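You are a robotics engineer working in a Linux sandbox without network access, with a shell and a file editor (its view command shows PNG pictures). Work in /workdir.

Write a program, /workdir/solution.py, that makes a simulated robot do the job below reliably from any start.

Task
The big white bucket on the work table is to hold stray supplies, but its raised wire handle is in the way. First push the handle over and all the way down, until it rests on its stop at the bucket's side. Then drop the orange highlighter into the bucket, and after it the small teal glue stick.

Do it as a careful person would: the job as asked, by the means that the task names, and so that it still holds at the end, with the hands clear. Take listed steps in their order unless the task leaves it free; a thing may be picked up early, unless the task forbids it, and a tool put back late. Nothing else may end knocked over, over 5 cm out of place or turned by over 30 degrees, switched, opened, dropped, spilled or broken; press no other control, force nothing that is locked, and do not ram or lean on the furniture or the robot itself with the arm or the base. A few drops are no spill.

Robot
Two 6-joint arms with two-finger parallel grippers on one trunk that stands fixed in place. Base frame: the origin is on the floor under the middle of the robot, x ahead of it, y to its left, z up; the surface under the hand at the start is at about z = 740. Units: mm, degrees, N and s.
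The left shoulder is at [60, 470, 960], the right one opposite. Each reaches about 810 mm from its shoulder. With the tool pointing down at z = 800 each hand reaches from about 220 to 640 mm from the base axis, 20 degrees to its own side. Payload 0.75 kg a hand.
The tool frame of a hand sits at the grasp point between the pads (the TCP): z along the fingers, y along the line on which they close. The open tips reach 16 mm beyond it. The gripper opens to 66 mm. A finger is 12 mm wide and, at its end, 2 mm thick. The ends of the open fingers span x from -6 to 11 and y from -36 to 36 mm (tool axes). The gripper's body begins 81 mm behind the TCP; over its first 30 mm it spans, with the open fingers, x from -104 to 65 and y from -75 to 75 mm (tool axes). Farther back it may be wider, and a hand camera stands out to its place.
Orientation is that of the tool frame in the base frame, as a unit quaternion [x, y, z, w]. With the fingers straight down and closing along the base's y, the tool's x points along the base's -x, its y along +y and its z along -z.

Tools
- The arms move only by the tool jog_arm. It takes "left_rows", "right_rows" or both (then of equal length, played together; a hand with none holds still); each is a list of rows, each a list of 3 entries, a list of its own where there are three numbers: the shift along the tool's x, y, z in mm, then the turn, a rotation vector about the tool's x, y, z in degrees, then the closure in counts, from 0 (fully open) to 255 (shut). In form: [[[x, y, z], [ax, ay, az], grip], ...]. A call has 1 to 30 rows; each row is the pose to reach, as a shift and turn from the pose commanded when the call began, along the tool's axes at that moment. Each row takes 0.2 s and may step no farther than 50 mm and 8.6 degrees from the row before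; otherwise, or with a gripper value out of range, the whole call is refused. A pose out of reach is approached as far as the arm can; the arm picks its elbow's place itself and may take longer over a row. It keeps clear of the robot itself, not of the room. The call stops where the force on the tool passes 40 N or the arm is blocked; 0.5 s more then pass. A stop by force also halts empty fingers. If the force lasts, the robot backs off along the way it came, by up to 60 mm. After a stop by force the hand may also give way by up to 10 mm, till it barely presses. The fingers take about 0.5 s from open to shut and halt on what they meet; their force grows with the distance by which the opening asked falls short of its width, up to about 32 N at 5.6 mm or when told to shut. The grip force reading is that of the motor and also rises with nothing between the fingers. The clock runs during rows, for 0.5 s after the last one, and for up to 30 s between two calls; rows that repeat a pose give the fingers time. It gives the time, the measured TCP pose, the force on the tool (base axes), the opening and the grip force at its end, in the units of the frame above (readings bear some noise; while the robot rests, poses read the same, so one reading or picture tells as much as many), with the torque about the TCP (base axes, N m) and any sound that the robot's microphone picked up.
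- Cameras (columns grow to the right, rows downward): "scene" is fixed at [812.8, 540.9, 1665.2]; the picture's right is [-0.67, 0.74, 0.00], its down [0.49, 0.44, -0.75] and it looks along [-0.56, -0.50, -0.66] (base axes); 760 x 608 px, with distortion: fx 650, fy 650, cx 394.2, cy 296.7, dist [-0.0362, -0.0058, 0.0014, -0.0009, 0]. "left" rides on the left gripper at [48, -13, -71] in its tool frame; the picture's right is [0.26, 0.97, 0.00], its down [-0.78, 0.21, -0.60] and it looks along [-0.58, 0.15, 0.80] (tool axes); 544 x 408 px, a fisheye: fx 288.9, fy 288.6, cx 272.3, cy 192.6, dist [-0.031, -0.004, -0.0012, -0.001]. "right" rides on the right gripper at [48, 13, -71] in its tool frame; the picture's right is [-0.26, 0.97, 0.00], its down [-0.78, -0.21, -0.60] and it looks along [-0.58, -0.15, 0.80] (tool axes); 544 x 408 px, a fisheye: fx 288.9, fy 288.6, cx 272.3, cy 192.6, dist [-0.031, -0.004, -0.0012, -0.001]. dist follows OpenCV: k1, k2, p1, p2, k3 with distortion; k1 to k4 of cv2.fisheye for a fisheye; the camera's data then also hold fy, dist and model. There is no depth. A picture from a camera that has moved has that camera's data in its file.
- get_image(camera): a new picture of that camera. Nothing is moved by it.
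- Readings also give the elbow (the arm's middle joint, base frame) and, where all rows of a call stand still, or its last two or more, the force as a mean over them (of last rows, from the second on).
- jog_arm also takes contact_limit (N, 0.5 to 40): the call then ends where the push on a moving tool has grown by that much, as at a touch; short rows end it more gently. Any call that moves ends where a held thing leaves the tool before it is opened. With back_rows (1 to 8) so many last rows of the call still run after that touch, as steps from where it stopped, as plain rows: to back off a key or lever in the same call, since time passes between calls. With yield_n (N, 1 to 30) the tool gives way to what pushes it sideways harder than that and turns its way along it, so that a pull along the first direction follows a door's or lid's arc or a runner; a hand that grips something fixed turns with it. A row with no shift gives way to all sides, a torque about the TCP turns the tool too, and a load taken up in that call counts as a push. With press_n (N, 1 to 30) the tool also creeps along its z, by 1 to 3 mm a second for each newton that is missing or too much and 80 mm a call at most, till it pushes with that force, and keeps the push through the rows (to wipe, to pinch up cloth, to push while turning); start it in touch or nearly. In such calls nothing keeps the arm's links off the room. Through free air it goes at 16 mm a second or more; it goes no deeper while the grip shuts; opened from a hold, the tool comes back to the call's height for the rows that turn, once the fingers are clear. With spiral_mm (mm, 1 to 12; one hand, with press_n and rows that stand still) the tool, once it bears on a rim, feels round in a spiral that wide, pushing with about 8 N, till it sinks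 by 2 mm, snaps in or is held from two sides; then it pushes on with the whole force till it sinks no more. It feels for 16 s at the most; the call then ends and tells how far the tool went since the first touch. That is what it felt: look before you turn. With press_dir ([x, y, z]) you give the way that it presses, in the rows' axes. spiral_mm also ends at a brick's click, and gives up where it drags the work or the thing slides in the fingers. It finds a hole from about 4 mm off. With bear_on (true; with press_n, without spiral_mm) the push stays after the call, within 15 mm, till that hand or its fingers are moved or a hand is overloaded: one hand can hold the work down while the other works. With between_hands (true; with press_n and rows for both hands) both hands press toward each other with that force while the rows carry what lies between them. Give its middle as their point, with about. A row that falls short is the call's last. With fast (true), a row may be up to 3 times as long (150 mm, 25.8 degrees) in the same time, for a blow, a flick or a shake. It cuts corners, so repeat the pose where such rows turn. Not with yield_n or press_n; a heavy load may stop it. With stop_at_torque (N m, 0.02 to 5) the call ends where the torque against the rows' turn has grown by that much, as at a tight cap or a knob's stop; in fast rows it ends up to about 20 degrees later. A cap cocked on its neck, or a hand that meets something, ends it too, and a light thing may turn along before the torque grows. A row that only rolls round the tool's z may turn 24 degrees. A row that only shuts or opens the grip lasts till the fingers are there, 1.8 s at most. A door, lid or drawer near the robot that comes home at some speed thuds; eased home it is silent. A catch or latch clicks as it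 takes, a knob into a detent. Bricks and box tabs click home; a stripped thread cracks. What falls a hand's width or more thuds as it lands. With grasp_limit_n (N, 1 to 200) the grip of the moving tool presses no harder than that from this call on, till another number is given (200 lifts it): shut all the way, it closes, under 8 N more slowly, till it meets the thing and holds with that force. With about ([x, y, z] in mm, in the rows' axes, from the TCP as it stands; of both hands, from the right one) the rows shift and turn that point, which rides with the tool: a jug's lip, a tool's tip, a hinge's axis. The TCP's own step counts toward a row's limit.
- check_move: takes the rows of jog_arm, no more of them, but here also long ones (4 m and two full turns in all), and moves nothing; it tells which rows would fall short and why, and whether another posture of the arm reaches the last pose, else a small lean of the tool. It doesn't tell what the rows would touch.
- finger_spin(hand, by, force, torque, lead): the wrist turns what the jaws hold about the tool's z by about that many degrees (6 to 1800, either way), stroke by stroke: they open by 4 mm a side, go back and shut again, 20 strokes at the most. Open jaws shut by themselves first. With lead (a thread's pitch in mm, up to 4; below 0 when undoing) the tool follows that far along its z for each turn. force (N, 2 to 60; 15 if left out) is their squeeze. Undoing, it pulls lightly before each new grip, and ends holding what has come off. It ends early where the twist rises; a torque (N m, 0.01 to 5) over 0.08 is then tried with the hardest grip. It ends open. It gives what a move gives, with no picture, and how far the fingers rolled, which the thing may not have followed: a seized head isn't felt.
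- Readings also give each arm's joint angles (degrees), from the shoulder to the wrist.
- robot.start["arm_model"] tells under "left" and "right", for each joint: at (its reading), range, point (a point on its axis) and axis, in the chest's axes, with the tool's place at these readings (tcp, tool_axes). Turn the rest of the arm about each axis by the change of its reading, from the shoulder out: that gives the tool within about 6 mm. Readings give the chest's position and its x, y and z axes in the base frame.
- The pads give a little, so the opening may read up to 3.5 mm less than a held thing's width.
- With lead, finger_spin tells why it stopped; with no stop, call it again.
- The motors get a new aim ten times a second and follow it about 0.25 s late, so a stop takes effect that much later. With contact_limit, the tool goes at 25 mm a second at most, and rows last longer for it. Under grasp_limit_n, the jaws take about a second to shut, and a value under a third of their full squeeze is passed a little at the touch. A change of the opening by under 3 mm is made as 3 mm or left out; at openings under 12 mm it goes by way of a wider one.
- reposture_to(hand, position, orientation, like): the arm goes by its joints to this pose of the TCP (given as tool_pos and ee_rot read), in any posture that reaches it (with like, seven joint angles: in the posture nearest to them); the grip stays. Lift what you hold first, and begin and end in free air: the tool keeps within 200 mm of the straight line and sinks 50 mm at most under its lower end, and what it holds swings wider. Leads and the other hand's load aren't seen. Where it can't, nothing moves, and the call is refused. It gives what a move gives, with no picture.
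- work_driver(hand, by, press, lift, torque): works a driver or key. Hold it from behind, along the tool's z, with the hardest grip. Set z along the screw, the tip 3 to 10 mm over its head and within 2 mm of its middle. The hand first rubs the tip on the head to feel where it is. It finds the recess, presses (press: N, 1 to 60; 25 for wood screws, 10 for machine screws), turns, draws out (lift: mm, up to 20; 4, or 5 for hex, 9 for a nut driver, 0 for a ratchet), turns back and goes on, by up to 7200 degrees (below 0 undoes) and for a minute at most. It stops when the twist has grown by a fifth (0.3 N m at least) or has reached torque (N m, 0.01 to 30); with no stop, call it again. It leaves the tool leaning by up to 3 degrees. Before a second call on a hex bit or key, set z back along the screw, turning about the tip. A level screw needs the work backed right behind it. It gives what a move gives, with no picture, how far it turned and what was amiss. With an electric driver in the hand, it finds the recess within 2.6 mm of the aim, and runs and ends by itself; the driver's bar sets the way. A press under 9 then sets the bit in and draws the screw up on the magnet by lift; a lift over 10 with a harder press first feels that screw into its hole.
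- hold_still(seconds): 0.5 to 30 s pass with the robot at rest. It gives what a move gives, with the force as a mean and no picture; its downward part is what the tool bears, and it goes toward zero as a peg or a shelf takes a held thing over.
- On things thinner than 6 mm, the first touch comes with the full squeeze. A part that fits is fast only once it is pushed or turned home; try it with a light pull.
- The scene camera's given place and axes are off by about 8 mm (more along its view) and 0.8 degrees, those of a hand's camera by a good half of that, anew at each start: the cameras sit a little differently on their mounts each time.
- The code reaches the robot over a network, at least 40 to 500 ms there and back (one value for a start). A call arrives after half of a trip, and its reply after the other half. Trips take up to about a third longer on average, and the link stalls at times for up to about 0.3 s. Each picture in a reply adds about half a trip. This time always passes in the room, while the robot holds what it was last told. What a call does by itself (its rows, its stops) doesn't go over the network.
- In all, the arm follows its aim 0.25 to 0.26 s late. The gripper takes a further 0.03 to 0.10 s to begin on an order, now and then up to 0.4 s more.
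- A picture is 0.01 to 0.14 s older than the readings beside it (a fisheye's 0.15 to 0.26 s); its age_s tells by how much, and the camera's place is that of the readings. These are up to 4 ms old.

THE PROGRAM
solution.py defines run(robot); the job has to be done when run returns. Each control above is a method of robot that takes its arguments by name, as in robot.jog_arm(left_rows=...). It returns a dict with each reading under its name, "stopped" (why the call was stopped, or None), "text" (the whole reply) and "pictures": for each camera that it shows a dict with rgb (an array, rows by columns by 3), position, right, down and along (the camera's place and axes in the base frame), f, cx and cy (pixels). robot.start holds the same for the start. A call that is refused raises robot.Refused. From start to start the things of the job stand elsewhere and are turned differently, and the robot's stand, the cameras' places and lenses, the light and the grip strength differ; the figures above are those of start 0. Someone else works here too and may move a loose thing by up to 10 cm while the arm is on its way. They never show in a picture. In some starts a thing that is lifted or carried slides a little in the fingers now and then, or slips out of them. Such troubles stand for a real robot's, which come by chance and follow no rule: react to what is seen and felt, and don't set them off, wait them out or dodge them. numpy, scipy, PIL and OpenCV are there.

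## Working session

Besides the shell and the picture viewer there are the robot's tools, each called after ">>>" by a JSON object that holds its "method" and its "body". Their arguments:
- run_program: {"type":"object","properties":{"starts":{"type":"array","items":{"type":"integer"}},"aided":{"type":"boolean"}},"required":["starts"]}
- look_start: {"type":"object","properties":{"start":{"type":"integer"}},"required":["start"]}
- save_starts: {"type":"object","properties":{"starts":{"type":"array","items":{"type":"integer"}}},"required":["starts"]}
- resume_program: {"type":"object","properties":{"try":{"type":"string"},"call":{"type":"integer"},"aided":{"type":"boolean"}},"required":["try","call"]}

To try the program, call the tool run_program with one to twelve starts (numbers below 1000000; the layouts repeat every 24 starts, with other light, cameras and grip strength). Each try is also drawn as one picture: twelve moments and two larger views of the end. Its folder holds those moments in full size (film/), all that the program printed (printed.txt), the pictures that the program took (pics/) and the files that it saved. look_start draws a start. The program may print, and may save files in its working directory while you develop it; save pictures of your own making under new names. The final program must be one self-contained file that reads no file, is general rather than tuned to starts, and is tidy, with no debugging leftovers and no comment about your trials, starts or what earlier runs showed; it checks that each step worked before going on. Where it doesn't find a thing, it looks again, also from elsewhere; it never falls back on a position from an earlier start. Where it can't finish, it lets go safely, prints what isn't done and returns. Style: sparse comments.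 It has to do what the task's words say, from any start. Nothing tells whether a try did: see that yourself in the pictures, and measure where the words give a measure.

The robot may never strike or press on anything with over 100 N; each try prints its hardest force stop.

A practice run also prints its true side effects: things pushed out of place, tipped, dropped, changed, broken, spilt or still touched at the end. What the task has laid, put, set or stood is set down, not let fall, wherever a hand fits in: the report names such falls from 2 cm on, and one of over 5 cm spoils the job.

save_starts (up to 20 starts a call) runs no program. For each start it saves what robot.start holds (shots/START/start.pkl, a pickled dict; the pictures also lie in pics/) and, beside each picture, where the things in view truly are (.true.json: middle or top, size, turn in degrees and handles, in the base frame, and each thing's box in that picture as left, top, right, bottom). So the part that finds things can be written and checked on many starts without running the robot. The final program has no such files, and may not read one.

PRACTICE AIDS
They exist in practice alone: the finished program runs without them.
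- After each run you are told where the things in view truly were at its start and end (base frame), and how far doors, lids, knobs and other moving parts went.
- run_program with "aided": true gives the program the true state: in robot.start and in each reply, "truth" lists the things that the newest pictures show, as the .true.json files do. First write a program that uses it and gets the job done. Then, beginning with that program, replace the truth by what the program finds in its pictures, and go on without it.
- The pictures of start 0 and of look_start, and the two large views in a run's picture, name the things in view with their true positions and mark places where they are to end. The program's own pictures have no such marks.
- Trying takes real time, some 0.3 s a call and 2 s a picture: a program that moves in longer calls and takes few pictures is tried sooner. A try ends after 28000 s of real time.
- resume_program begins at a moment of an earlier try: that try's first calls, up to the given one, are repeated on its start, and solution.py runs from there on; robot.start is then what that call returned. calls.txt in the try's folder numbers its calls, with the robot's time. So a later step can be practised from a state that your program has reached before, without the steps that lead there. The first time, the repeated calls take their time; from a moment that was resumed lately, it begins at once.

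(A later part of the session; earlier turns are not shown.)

```bash
cd /workdir; mkdir -p tmp; cat > tmp/mont.py <<'E'
import sys, pickle, numpy as np, cv2
def mont(ims, cols, out, scale=1.0, labels=None):
    ims=[cv2.resize(i,None,fx=scale,fy=scale,interpolation=cv2.INTER_AREA if scale<1 else cv2.INTER_CUBIC) for i in ims]
    h=max(i.shape[0] for i in ims); w=max(i.shape[1] for i in ims)
    rows=(len(ims)+cols-1)//cols
    M=np.zeros((rows*h,cols*w,3),np.uint8)
    for k,i in enumerate(ims):
        i=i.copy()
        if labels: cv2.putText(i,str(labels[k]),(5,22),0,0.7,(255,0,255),2)
        M[(k//cols)*h:(k//cols)*h+i.shape[0],(k%cols)*w:(k%cols)*w+i.shape[1]]=i
    cv2.imwrite(out,M[...,::-1])
def load(i): return pickle.load(open(f'/workdir/shots/{i}/start.pkl','rb'))
E
cd tmp; python3 -c "
from mont import *
for a in range(0,24,6):
    mont([load(i)['pictures']['scene']['rgb'] for i in range(a,a+6)],3,f'sc{a}.png',0.85,list(range(a,a+6)))
"
cd ..; python3 -c "
import json,pickle,numpy as np
for i in range(40):
    T={}
    for c in ['scene','left','right']:
        for o in json.load(open(f'shots/{i}/pics/000_{c}.true.json'))['things']: T[o['name']]=o
    b=T['lower bucket bail']; h=T['highlighter']; g=T['glue stick']
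    print(i,b['pivot'],b['axis'],b['now'],b['centre'][2],T['gesso bucket']['size'],T['gesso bucket']['yaw'],'H',h['centre'],h['yaw'],'G',g['centre'])
"
```

```text
0 [494.0, -226.0, 958.0] [0.82, 0.57, 0.0] 120.0 1086.0 [230.0, 224.0, 258.0] -145.0 H [387.0, 173.0, 748.0] 169.0 G [385.0, 270.0, 788.0]
1 [514.0, -304.0, 958.0] [-0.15, 0.99, 0.0] 120.0 1086.0 [230.0, 224.0, 258.0] -81.0 H [367.0, -115.0, 748.0] 38.0 G [436.0, 45.0, 788.0]
2 [537.0, -175.0, 958.0] [0.91, 0.42, 0.0] 120.0 1086.0 [230.0, 224.0, 258.0] -155.0 H [304.0, 123.0, 748.0] -21.0 G [336.0, 251.0, 788.0]
3 [418.0, -146.0, 958.0] [0.99, 0.15, 0.0] 120.0 1086.0 [230.0, 224.0, 258.0] -171.0 H [265.0, 173.0, 748.0] -133.0 G [338.0, 309.0, 788.0]
4 [456.0, -195.0, 958.0] [0.43, -0.9, 0.0] 120.0 1086.0 [230.0, 224.0, 258.0] 115.0 H [296.0, 211.0, 748.0] -79.0 G [354.0, 87.0, 788.0]
5 [477.0, -131.0, 958.0] [-0.52, 0.86, 0.0] 120.0 1086.0 [230.0, 224.0, 258.0] -59.0 H [315.0, 105.0, 748.0] 127.0 G [315.0, 364.0, 788.0]
6 [444.0, -203.0, 958.0] [0.56, 0.83, 0.0] 120.0 1086.0 [230.0, 224.0, 258.0] -124.0 H [377.0, 120.0, 748.0] 66.0 G [326.0, 250.0, 788.0]
7 [462.0, -109.0, 958.0] [0.64, -0.77, 0.0] 120.0 1086.0 [230.0, 224.0, 258.0] 130.0 H [289.0, 159.0, 748.0] 14.0 G [220.0, 245.0, 788.0]
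8 [535.0, -206.0, 958.0] [0.93, -0.37, 0.0] 120.0 1086.0 [230.0, 224.0, 258.0] 158.0 H [375.0, 60.0, 748.0] 121.0 G [450.0, 203.0, 788.0]
9 [485.0, -367.0, 958.0] [0.69, -0.72, 0.0] 120.0 1086.0 [230.0, 224.0, 258.0] 134.0 H [316.0, -105.0, 748.0] 106.0 G [427.0, 129.0, 788.0]
10 [511.0, -261.0, 958.0] [-0.14, -0.99, 0.0] 120.0 1086.0 [230.0, 224.0, 258.0] 82.0 H [289.0, 48.0, 748.0] -8.0 G [388.0, 218.0, 788.0]
11 [575.0, -206.0, 958.0] [-0.14, -0.99, 0.0] 120.0 1086.0 [230.0, 224.0, 258.0] 82.0 H [363.0, -22.0, 748.0] 87.0 G [451.0, 272.0, 788.0]
12 [449.0, -88.0, 958.0] [-0.92, 0.39, 0.0] 120.0 1086.0 [230.0, 224.0, 258.0] -23.0 H [372.0, 160.0, 748.0] -59.0 G [209.0, 269.0, 788.0]
13 [455.0, -189.0, 958.0] [-0.46, -0.89, 0.0] 120.0 1086.0 [230.0, 224.0, 258.0] 63.0 H [277.0, 81.0, 748.0] 118.0 G [434.0, 335.0, 788.0]
14 [496.0, -316.0, 958.0] [0.4, -0.92, 0.0] 120.0 1086.0 [230.0, 224.0, 258.0] 113.0 H [386.0, -43.0, 748.0] 65.0 G [367.0, 249.0, 788.0]
15 [513.0, -142.0, 958.0] [0.55, 0.84, 0.0] 120.0 1086.0 [230.0, 224.0, 258.0] -123.0 H [244.0, 135.0, 748.0] 142.0 G [381.0, 247.0, 788.0]
16 [567.0, -295.0, 958.0] [0.03, -1.0, 0.0] 120.0 1086.0 [230.0, 224.0, 258.0] 92.0 H [268.0, 78.0, 748.0] 92.0 G [332.0, 109.0, 788.0]
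17 [565.0, -49.0, 958.0] [-0.11, 0.99, 0.0] 120.0 1086.0 [230.0, 224.0, 258.0] -83.0 H [468.0, 166.0, 748.0] -49.0 G [360.0, 341.0, 788.0]
18 [579.0, -166.0, 958.0] [0.34, -0.94, 0.0] 120.0 1086.0 [230.0, 224.0, 258.0] 110.0 H [322.0, 102.0, 748.0] 172.0 G [485.0, 182.0, 788.0]
19 [580.0, -154.0, 958.0] [-0.15, -0.99, 0.0] 120.0 1086.0 [230.0, 224.0, 258.0] 81.0 H [411.0, 81.0, 748.0] -118.0 G [343.0, 172.0, 788.0]
20 [497.0, -43.0, 958.0] [0.55, 0.83, 0.0] 120.0 1086.0 [230.0, 224.0, 258.0] -124.0 H [266.0, 158.0, 748.0] 178.0 G [332.0, 362.0, 788.0]
21 [457.0, -58.0, 958.0] [-0.04, 1.0, 0.0] 120.0 1086.0 [230.0, 224.0, 258.0] -88.0 H [281.0, 163.0, 748.0] 138.0 G [436.0, 259.0, 788.0]
22 [394.0, -181.0, 958.0] [-0.21, 0.98, 0.0] 120.0 1086.0 [230.0, 224.0, 258.0] -78.0 H [217.0, 58.0, 748.0] -67.0 G [256.0, 251.0, 788.0]
23 [412.0, -155.0, 958.0] [-0.7, 0.72, 0.0] 120.0 1086.0 [230.0, 224.0, 258.0] -46.0 H [243.0, 156.0, 748.0] 162.0 G [275.0, 266.0, 788.0]
24 [494.0, -226.0, 958.0] [0.82, 0.57, 0.0] 120.0 1086.0 [230.0, 224.0, 258.0] -145.0 H [387.0, 173.0, 748.0] 169.0 G [385.0, 270.0, 788.0]
25 [514.0, -304.0, 958.0] [-0.15, 0.99, 0.0] 120.0 1086.0 [230.0, 224.0, 258.0] -81.0 H [367.0, -115.0, 748.0] 38.0 G [436.0, 45.0, 788.0]
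26 [537.0, -175.0, 958.0] [0.91, 0.42, 0.0] 120.0 1086.0 [230.0, 224.0, 258.0] -155.0 H [304.0, 123.0, 748.0] -21.0 G [336.0, 251.0, 788.0]
27 [418.0, -146.0, 958.0] [0.99, 0.15, 0.0] 120.0 1086.0 [230.0, 224.0, 258.0] -171.0 H [265.0, 173.0, 748.0] -133.0 G [338.0, 309.0, 788.0]
28 [456.0, -195.0, 958.0] [0.43, -0.9, 0.0] 120.0 1086.0 [230.0, 224.0, 258.0] 115.0 H [296.0, 211.0, 748.0] -79.0 G [354.0, 87.0, 788.0]
29 [477.0, -131.0, 958.0] [-0.52, 0.86, 0.0] 120.0 1086.0 [230.0, 224.0, 258.0] -59.0 H [315.0, 105.0, 748.0] 127.0 G [315.0, 364.0, 788.0]
30 [444.0, -203.0, 958.0] [0.56, 0.83, 0.0] 120.0 1086.0 [230.0, 224.0, 258.0] -124.0 H [377.0, 120.0, 748.0] 66.0 G [326.0, 250.0, 788.0]
31 [462.0, -109.0, 958.0] [0.64, -0.77, 0.0] 120.0 1086.0 [230.0, 224.0, 258.0] 130.0 H [289.0, 159.0, 748.0] 14.0 G [220.0, 245.0, 788.0]
32 [535.0, -206.0, 958.0] [0.93, -0.37, 0.0] 120.0 1086.0 [230.0, 224.0, 258.0] 158.0 H [375.0, 60.0, 748.0] 121.0 G [450.0, 203.0, 788.0]
33 [485.0, -367.0, 958.0] [0.69, -0.72, 0.0] 120.0 1086.0 [230.0, 224.0, 258.0] 134.0 H [316.0, -105.0, 748.0] 106.0 G [427.0, 129.0, 788.0]
34 [511.0, -261.0, 958.0] [-0.14, -0.99, 0.0] 120.0 1086.0 [230.0, 224.0, 258.0] 82.0 H [289.0, 48.0, 748.0] -8.0 G [388.0, 218.0, 788.0]
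35 [575.0, -206.0, 958.0] [-0.14, -0.99, 0.0] 120.0 1086.0 [230.0, 224.0, 258.0] 82.0 H [363.0, -22.0, 748.0] 87.0 G [451.0, 272.0, 788.0]
36 [449.0, -88.0, 958.0] [-0.92, 0.39, 0.0] 120.0 1086.0 [230.0, 224.0, 258.0] -23.0 H [372.0, 160.0, 748.0] -59.0 G [209.0, 269.0, 788.0]
37 [455.0, -189.0, 958.0] [-0.46, -0.89, 0.0] 120.0 1086.0 [230.0, 224.0, 258.0] 63.0 H [277.0, 81.0, 748.0] 118.0 G [434.0, 335.0, 788.0]
38 [496.0, -316.0, 958.0] [0.4, -0.92, 0.0] 120.0 1086.0 [230.0, 224.0, 258.0] 113.0 H [386.0, -43.0, 748.0] 65.0 G [367.0, 249.0, 788.0]
39 [513.0, -142.0, 958.0] [0.55, 0.84, 0.0] 120.0 1086.0 [230.0, 224.0, 258.0] -123.0 H [244.0, 135.0, 748.0] 142.0 G [381.0, 247.0, 788.0]
```

View /workdir/tmp/sc0.png

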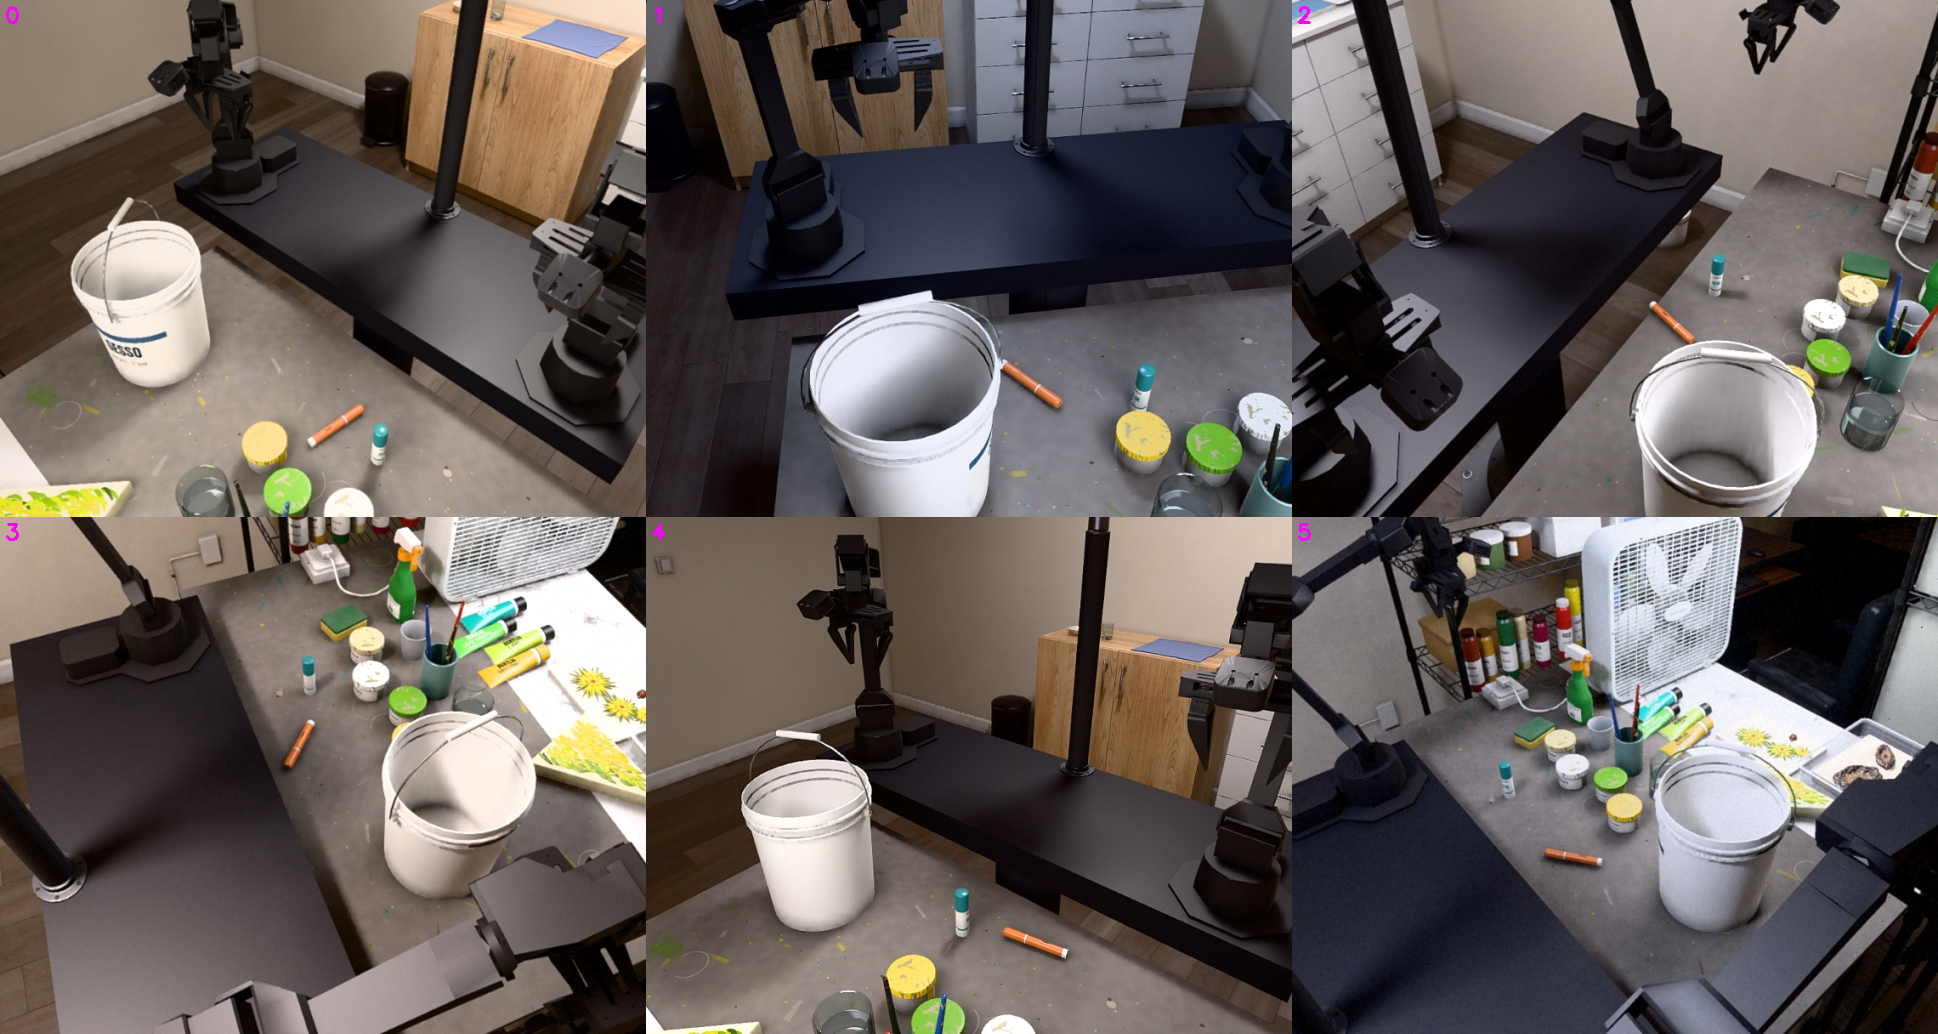

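View /workdir/tmp/sc6.png

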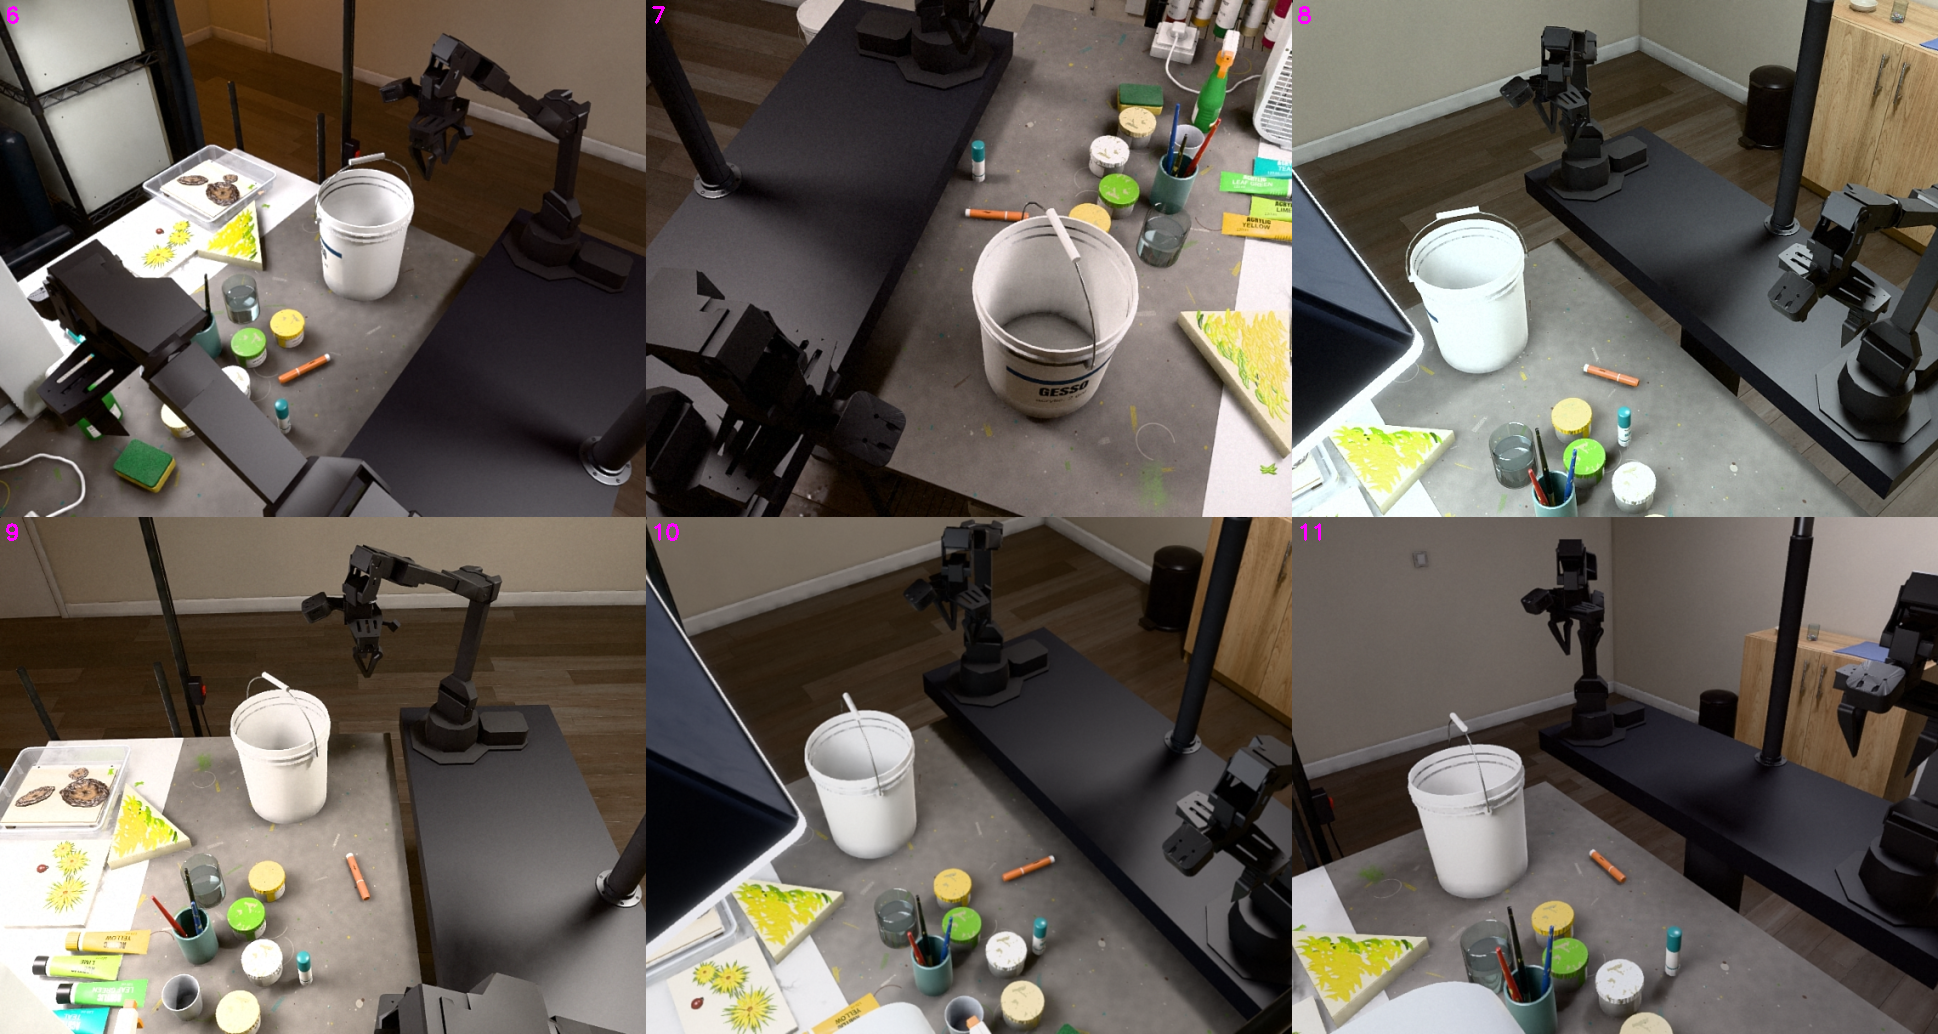

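View /workdir/tmp/sc12.png

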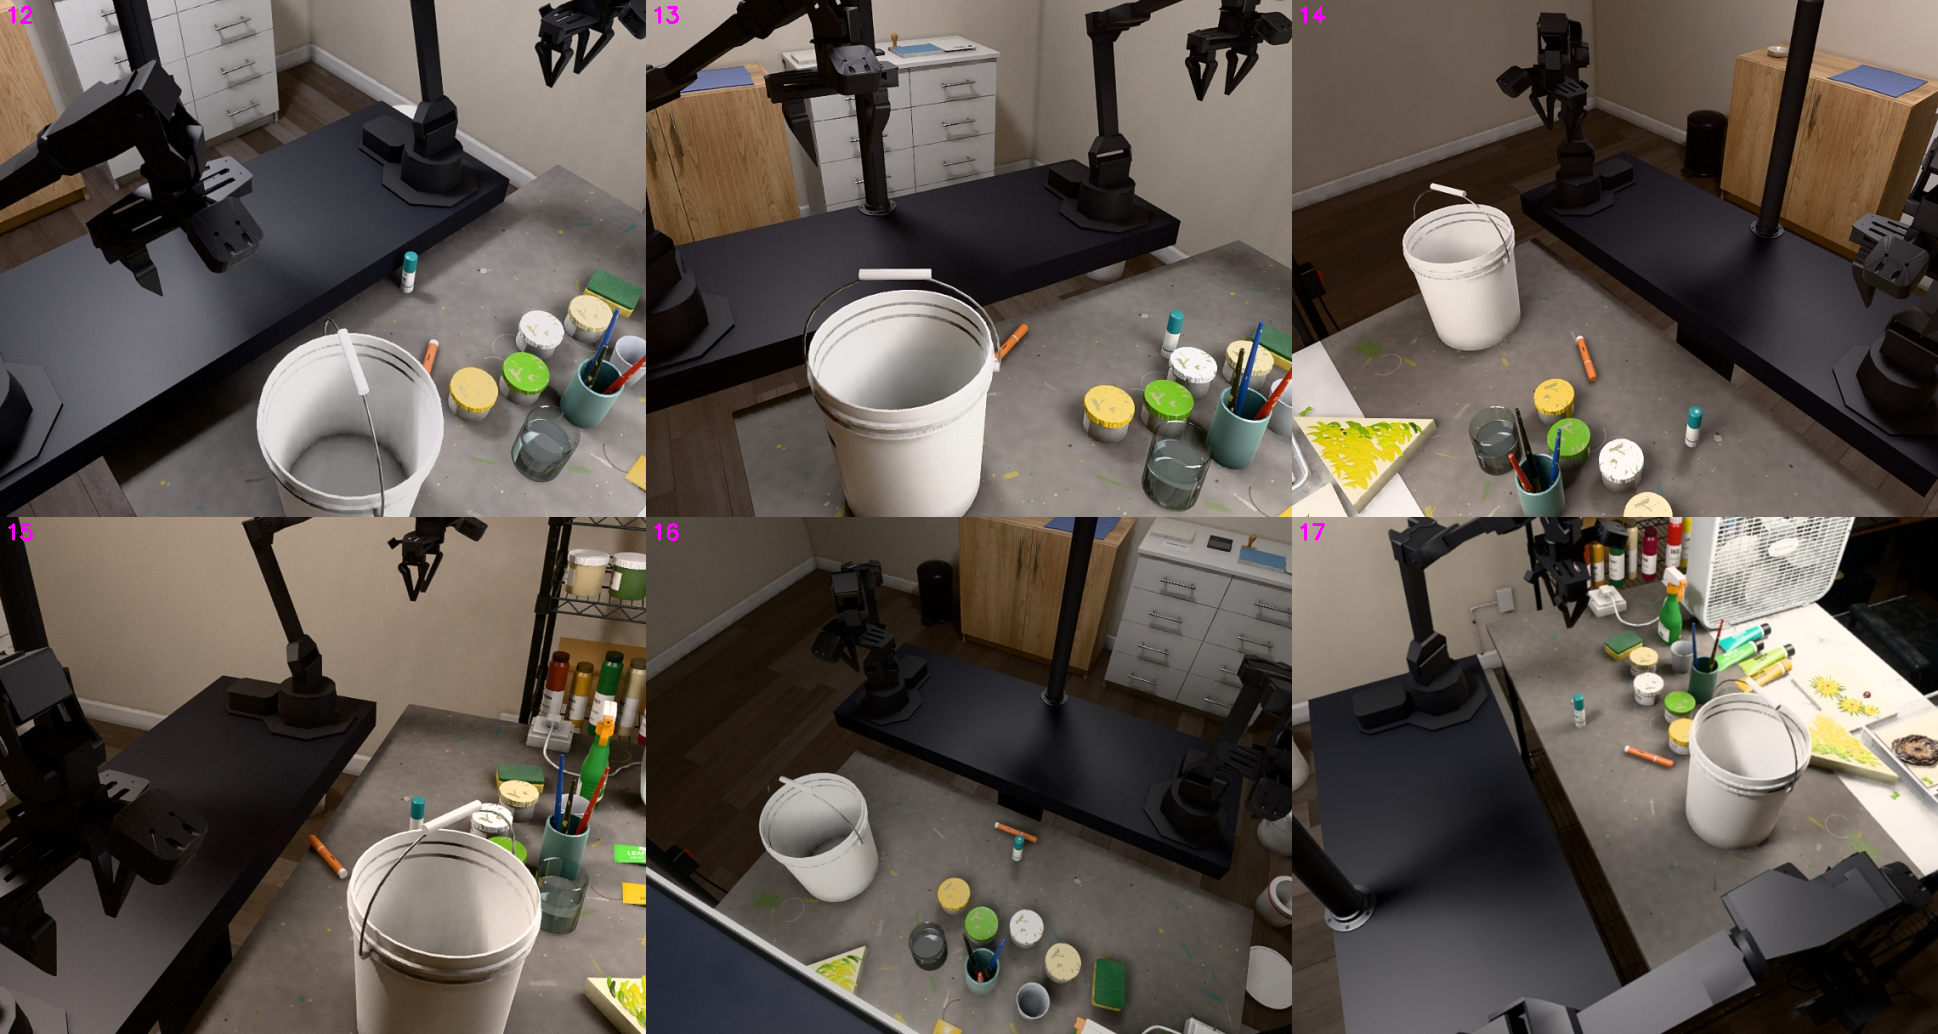

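View /workdir/tmp/sc18.png

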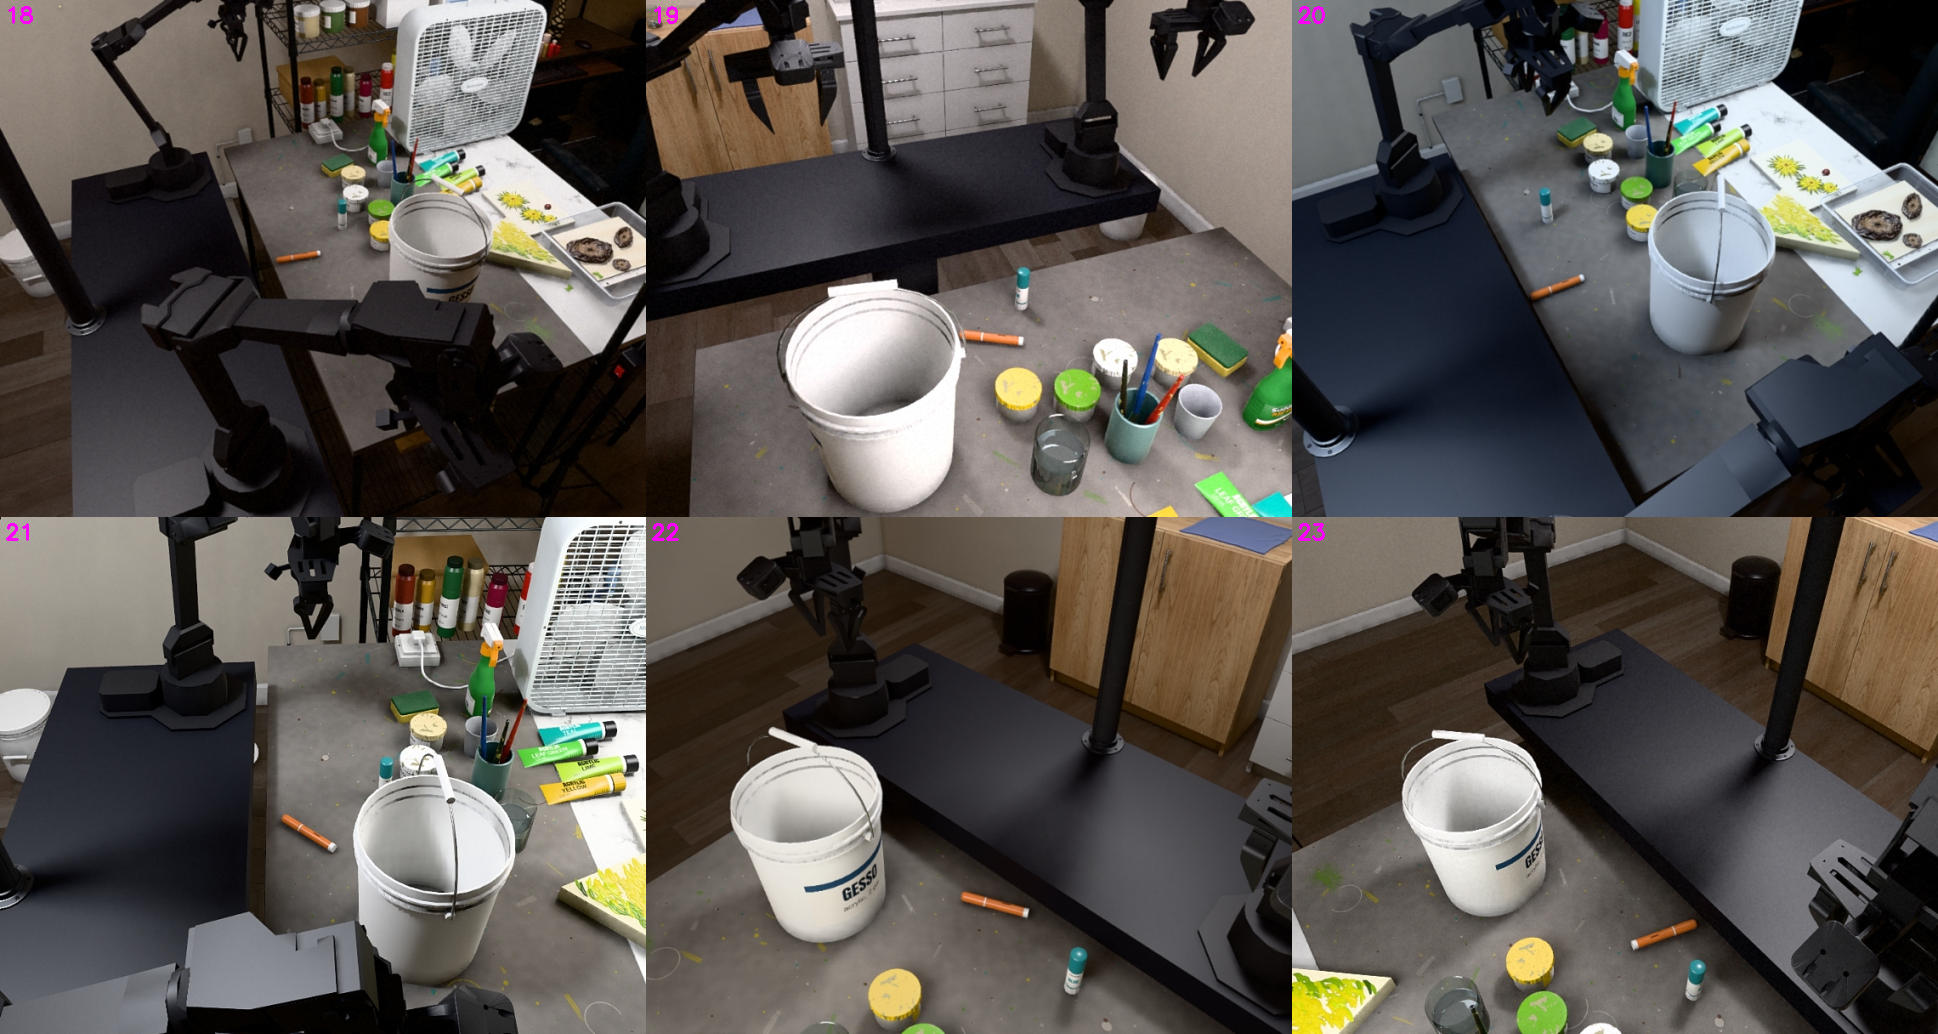

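```bash
cd /workdir/tmp; python3 -c "
from mont import *
import json
ims=[];L=[0,7,15,21,22,13,11,19]
for i in L:
    t=json.load(open(f'../shots/{i}/pics/000_scene.true.json'))['things']
    b=[o for o in t if o['name']=='gesso bucket'][0]['box']; h=[o for o in t if 'bail' in o['name']][0]['box']
    im=load(i)['pictures']['scene']['rgb']
    c=im[max(0,min(h[1],b[1])-10):b[3]+5,max(0,b[0]-15):b[2]+15]
    s=480/c.shape[1]
    ims.append(cv2.resize(c,None,fx=s,fy=s,interpolation=cv2.INTER_CUBIC)[:620])
mont(ims,4,'z.png',1,L)
"
```

```text
(no output)
```

View /workdir/tmp/z.png

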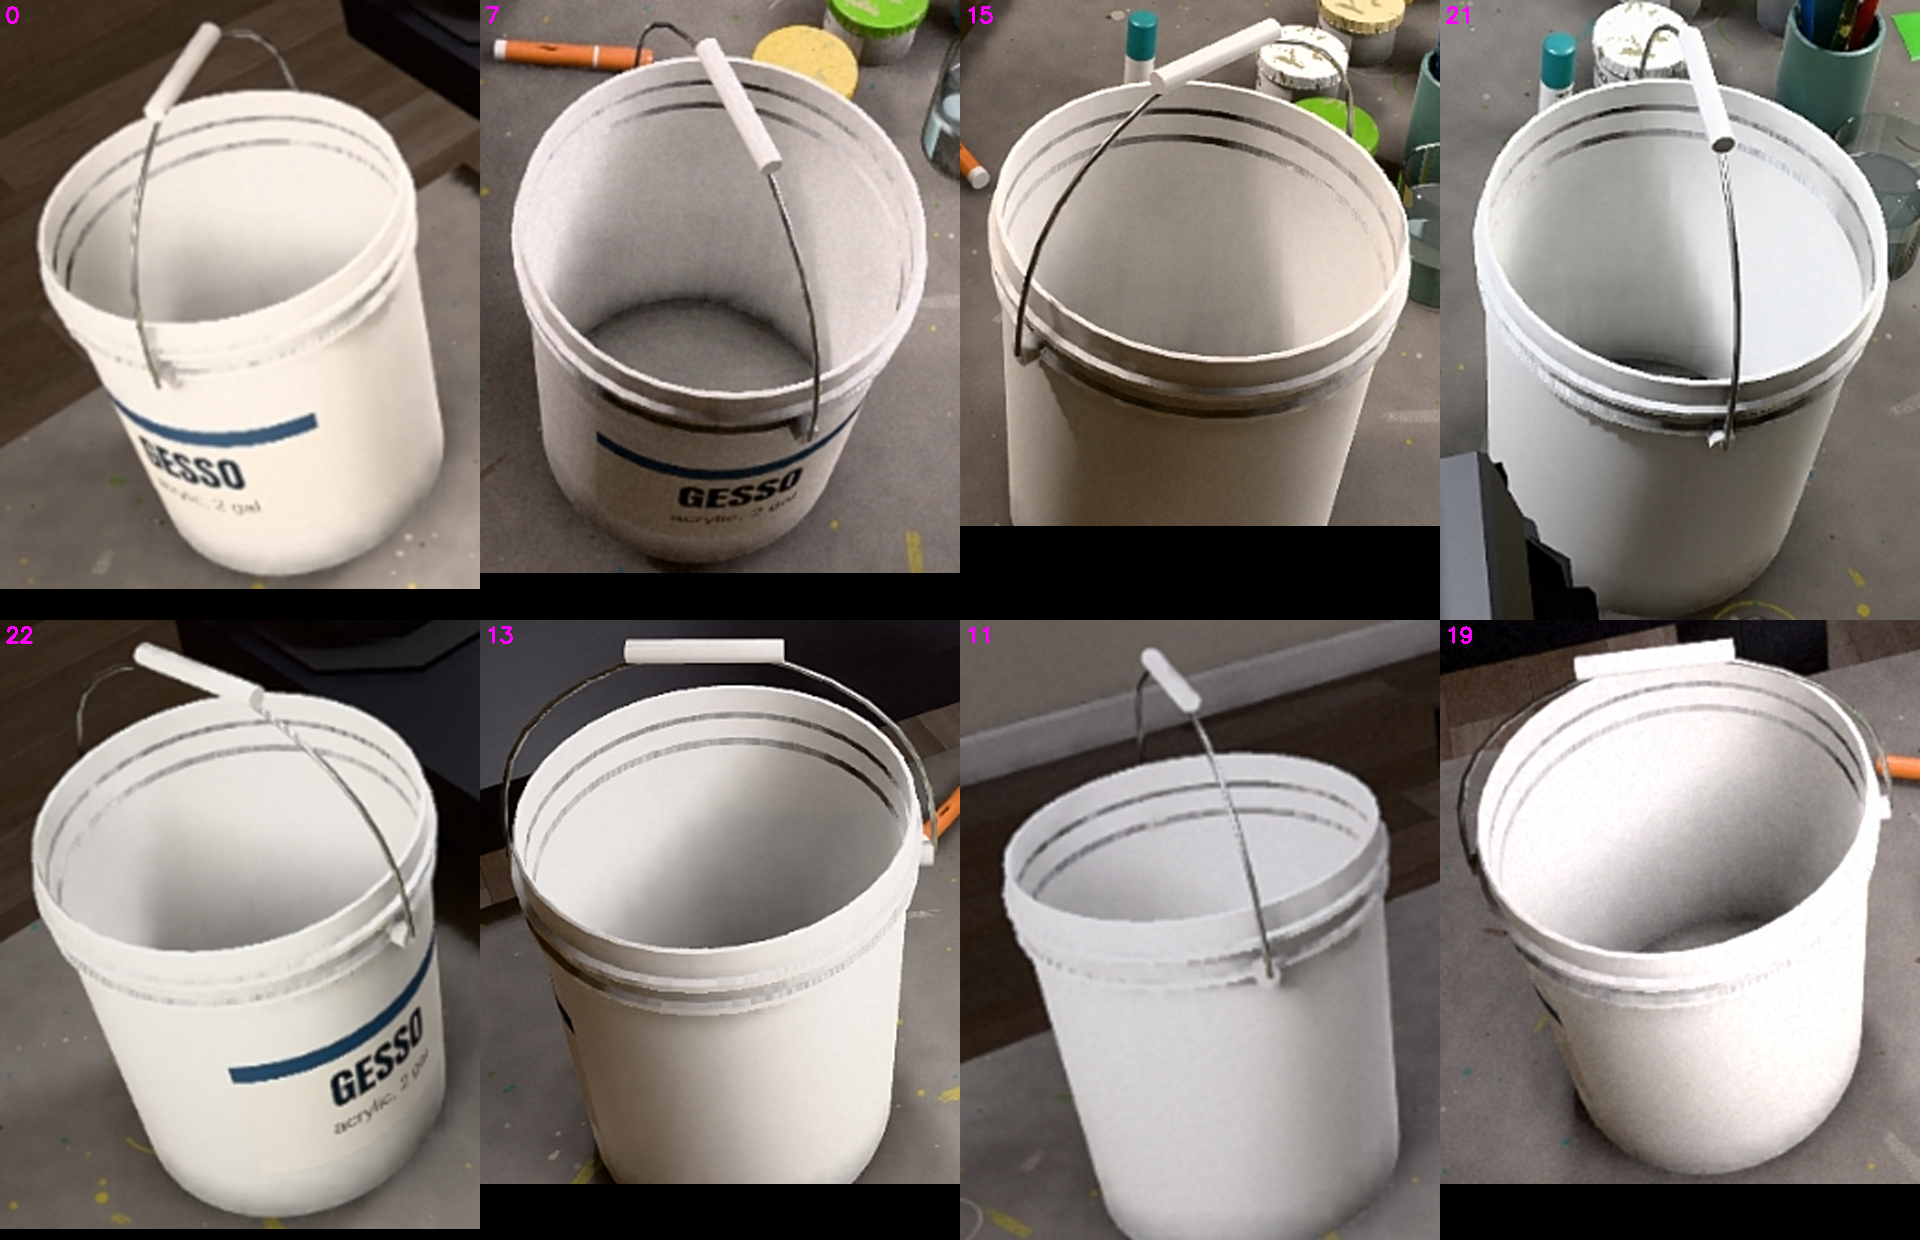

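```bash
cd /workdir; cat > lib0.py <<'E'
import numpy as np, time
from scipy.spatial.transform import Rotation as Rot, Slerp

def unit(v):
    v=np.asarray(v,float); return v/np.linalg.norm(v)
def frame(z,x):
    z=unit(z); x=np.asarray(x,float); x=unit(x-z*(x@z)); return np.column_stack([x,np.cross(z,x),z])
class Arm:
    def __init__(s,robot,side):
        s.robot=robot; s.side=side; s.last=robot.start; s.grip=0
        s.p,s.R=s.read()
    def read(s):
        return np.array(s.last[s.side+'_tool_pos']),Rot.from_quat(s.last[s.side+'_ee_rot']).as_matrix()
    def path(s,poses,step=30,ang=6,grip=None,**kw):
        if grip is not None: s.grip=grip
        rows=[];p,R=s.p,s.R
        for q,Q in poses:
            q=np.asarray(q,float)
            w=Rot.from_matrix(R.T@Q).as_rotvec()
            n=max(1,int(np.ceil(max(np.linalg.norm(q-p)/step,np.degrees(np.linalg.norm(w))/ang))))
            rows+=[(p+(q-p)*k/n,R@Rot.from_rotvec(w*k/n).as_matrix()) for k in range(1,n+1)]
            p,R=q,Q
        for i in range(0,len(rows),30):
            ch=rows[i:i+30]
            rr=[[list(s.R.T@(q-s.p)),list(Rot.from_matrix(s.R.T@Q).as_rotvec(degrees=True)),s.grip] for q,Q in ch]
            s.last=s.robot.jog_arm(**{s.side+'_rows':rr},**kw)
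            s.p,s.R=ch[-1]
            if s.last['stopped']:
                print('STOP',s.last['stopped']); s.p,s.R=s.read(); break
        p,R=s.read()
        print('t',s.last['clock'],'cmd',s.p.round(1),'err',(p-s.p).round(1),Rot.from_matrix(R@s.R.T).as_rotvec(degrees=True).round(1),'F',s.last[s.side+'_contact_force'],'w',s.last[s.side+'_width'])
        return s.last
def truth(r):
    t=r.get('truth')
    if isinstance(t,dict): t=t.get('things',t)
    return {o['name']:o for o in t} if t else {}
E
cat lib0.py > solution.py; cat >> solution.py <<'E'
def run(robot):
    T=truth(robot.start); print(T)
    b=T['lower bucket bail']; c=np.array(b['pivot']); ax=unit(b['axis']); Z=np.array([0,0,1.])
    d=np.cross(Z,ax)
    A=Arm(robot,'right')
    R=frame(-Z,-np.array([1,0,0.]))
    r=A.path([(c-d*40+Z*210,R)],grip=255); print(r['text'],r.keys(),r['pictures'].keys())
    A.path([(c-d*40+Z*125,R)])
    for k in [-20,-10,0,10,20,35,50]:
        r=A.path([(c+d*k+Z*125,R)],step=5)
        r=robot.get_image(camera='scene'); T=truth(r)
        print(k,T['lower bucket bail'],T['gesso bucket'])
    print(r['text'],r.keys())
    robot.get_image(camera='right')
    A.path([(c+d*40+Z*200,R)])
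    r=robot.get_image(camera='scene'); T=truth(r)
    print(k,T['lower bucket bail'],T['gesso bucket'])
E
```

```text
(no output)
```

>>> {"method": "run_program", "body": {"starts": [22], "aided": true}}

```text
start 22: the program ran to its end; ended at 17 s after 19 calls; force stops 2, the hardest at 40 N; side effects: none; picture: runs/003_start22/film.png
truly, at the start (base frame, mm): lower bucket bail middle [394.0, -181.0, 1086.0], turned to 120.0 degrees (shut 0.0, open 120.0); highlighter middle [217.0, 58.0, 748.0], turned -67.0 degrees; gesso bucket middle [394.0, -181.0, 869.0], turned -78.0 degrees; glue stick middle [256.0, 251.0, 788.0], turned 114.0 degrees; small spray bottle trigger middle [630.0, 424.0, 920.0], turned to -0.0 degrees (shut 0.0, open 20.0)
truly, at the end (base frame, mm): lower bucket bail middle [287.0, -205.0, 894.0], turned to -0.0 degrees (shut 0.0, open 120.0); highlighter middle [217.0, 58.0, 748.0], turned -67.0 degrees; gesso bucket middle [395.0, -181.0, 869.0], turned -78.0 degrees; glue stick middle [256.0, 251.0, 788.0], turned 114.0 degrees; small spray bottle trigger middle [630.0, 424.0, 920.0], turned to -0.0 degrees (shut 0.0, open 20.0)
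truly, parts that move: lower bucket bail turns from 0 (shut) to 120 (open) degrees: 120 at the start, -0 to 120 on the way, -0 at the end; small spray bottle trigger turns from 0 (shut) to 20 (open) degrees: -0 at the start, -0 to -0 on the way, -0 at the end
.0, -205.0, 894.0], 'moves': 'turns', 'axis': [-0.22, 0.98, 0.0], 'pivot': [395.0, -181.0, 958.0], 'now': -0.0, 'shut_open': [0.0, 120.0]} {'name': 'gesso bucket', 'centre': [395.0, -181.0, 869.0], 'size': [230.0, 224.0, 258.0], 'yaw': -78.0, 'tilt': 0, 'foot_top_z': [740.0, 998.0]}
t 11.2 cmd [ 384.2 -183.1 1083. ] err [ 6.   1.4 -8.5] [-0.7  0.7  0.1] F [16.7, 13.9, 8.9] w 0.0
10 {'name': 'lower bucket bail', 'centre': [287.0, -205.0, 894.0], 'moves': 'turns', 'axis': [-0.22, 0.98, 0.0], 'pivot': [395.0, -181.0, 958.0], 'now': -0.0, 'shut_open': [0.0, 120.0]} {'name': 'gesso bucket', 'centre': [395.0, -181.0, 869.0], 'size': [230.0, 224.0, 258.0], 'yaw': -78.0, 'tilt': 0, 'foot_top_z': [740.0, 998.0]}
t 12.7 cmd [ 374.4 -185.2 1083. ] err [ 5.4  1.7 -7.6] [-0.7  0.7  0.1] F [16.4, 13.2, 8.6] w 0.0
20 {'name': 'lower bucket bail', 'centre': [287.0, -205.0, 894.0], 'moves': 'turns', 'axis': [-0.22, 0.98, 0.0], 'pivot': [395.0, -181.0, 958.0], 'now': -0.0, 'shut_open': [0.0, 120.0]} {'name': 'gesso bucket', 'centre': [395.0, -181.0, 869.0], 'size': [230.0, 224.0, 258.0], 'yaw': -78.0, 'tilt': 0, 'foot_top_z': [740.0, 998.0]}
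t 14.1 cmd [ 359.8 -188.3 1083. ] err [ 5.1  1.4 -6.5] [-0.6  0.6  0.2] F [14.5, 12.6, 8.0] w 0.0
35 {'name': 'lower bucket bail', 'centre': [287.0, -205.0, 894.0], 'moves': 'turns', 'axis': [-0.22, 0.98, 0.0], 'pivot': [395.0, -181.0, 958.0], 'now': -0.0, 'shut_open': [0.0, 120.0]} {'name': 'gesso bucket', 'centre': [395.0, -181.0, 869.0], 'size': [230.0, 224.0, 258.0], 'yaw': -78.0, 'tilt': 0, 'foot_top_z': [740.0, 998.0]}
t 15.5 cmd [ 345.1 -191.5 1083. ] err [ 4.1  1.6 -6.6] [-0.6  0.6  0.2] F [13.0, 13.4, 7.6] w 0.0
50 {'name': 'lower bucket bail', 'centre': [287.0, -205.0, 894.0], 'moves': 'turns', 'axis': [-0.22, 0.98, 0.0], 'pivot': [395.0, -181.0, 958.0], 'now': -0.0, 'shut_open': [0.0, 120.0]} {'name': 'gesso bucket', 'centre': [395.0, -181.0, 869.0], 'size': [230.0, 224.0, 258.0], 'yaw': -78.0, 'tilt': 0, 'foot_top_z': [740.0, 998.0]}
taken dict_keys(['stopped', 'text', 'taken', 'truth', 'pictures'])
t 17.1 cmd [ 354.9 -189.4 1158. ] err [-1.5  0.3  1.2] [ 0.5 -0.6  0.1] F [-13.6, -12.1, -14.1] w 0.0
50 {'name': 'lower bucket bail', 'centre': [287.0, -205.0, 894.0], 'moves': 'turns', 'axis': [-0.22, 0.98, 0.0], 'pivot': [395.0, -181.0, 958.0], 'now': -0.0, 'shut_open': [0.0, 120.0]} {'name': 'gesso bucket', 'centre': [395.0, -181.0, 869.0], 'size': [230.0, 224.0, 258.0], 'yaw': -78.0, 'tilt': 0, 'foot_top_z': [740.0, 998.0]}
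```

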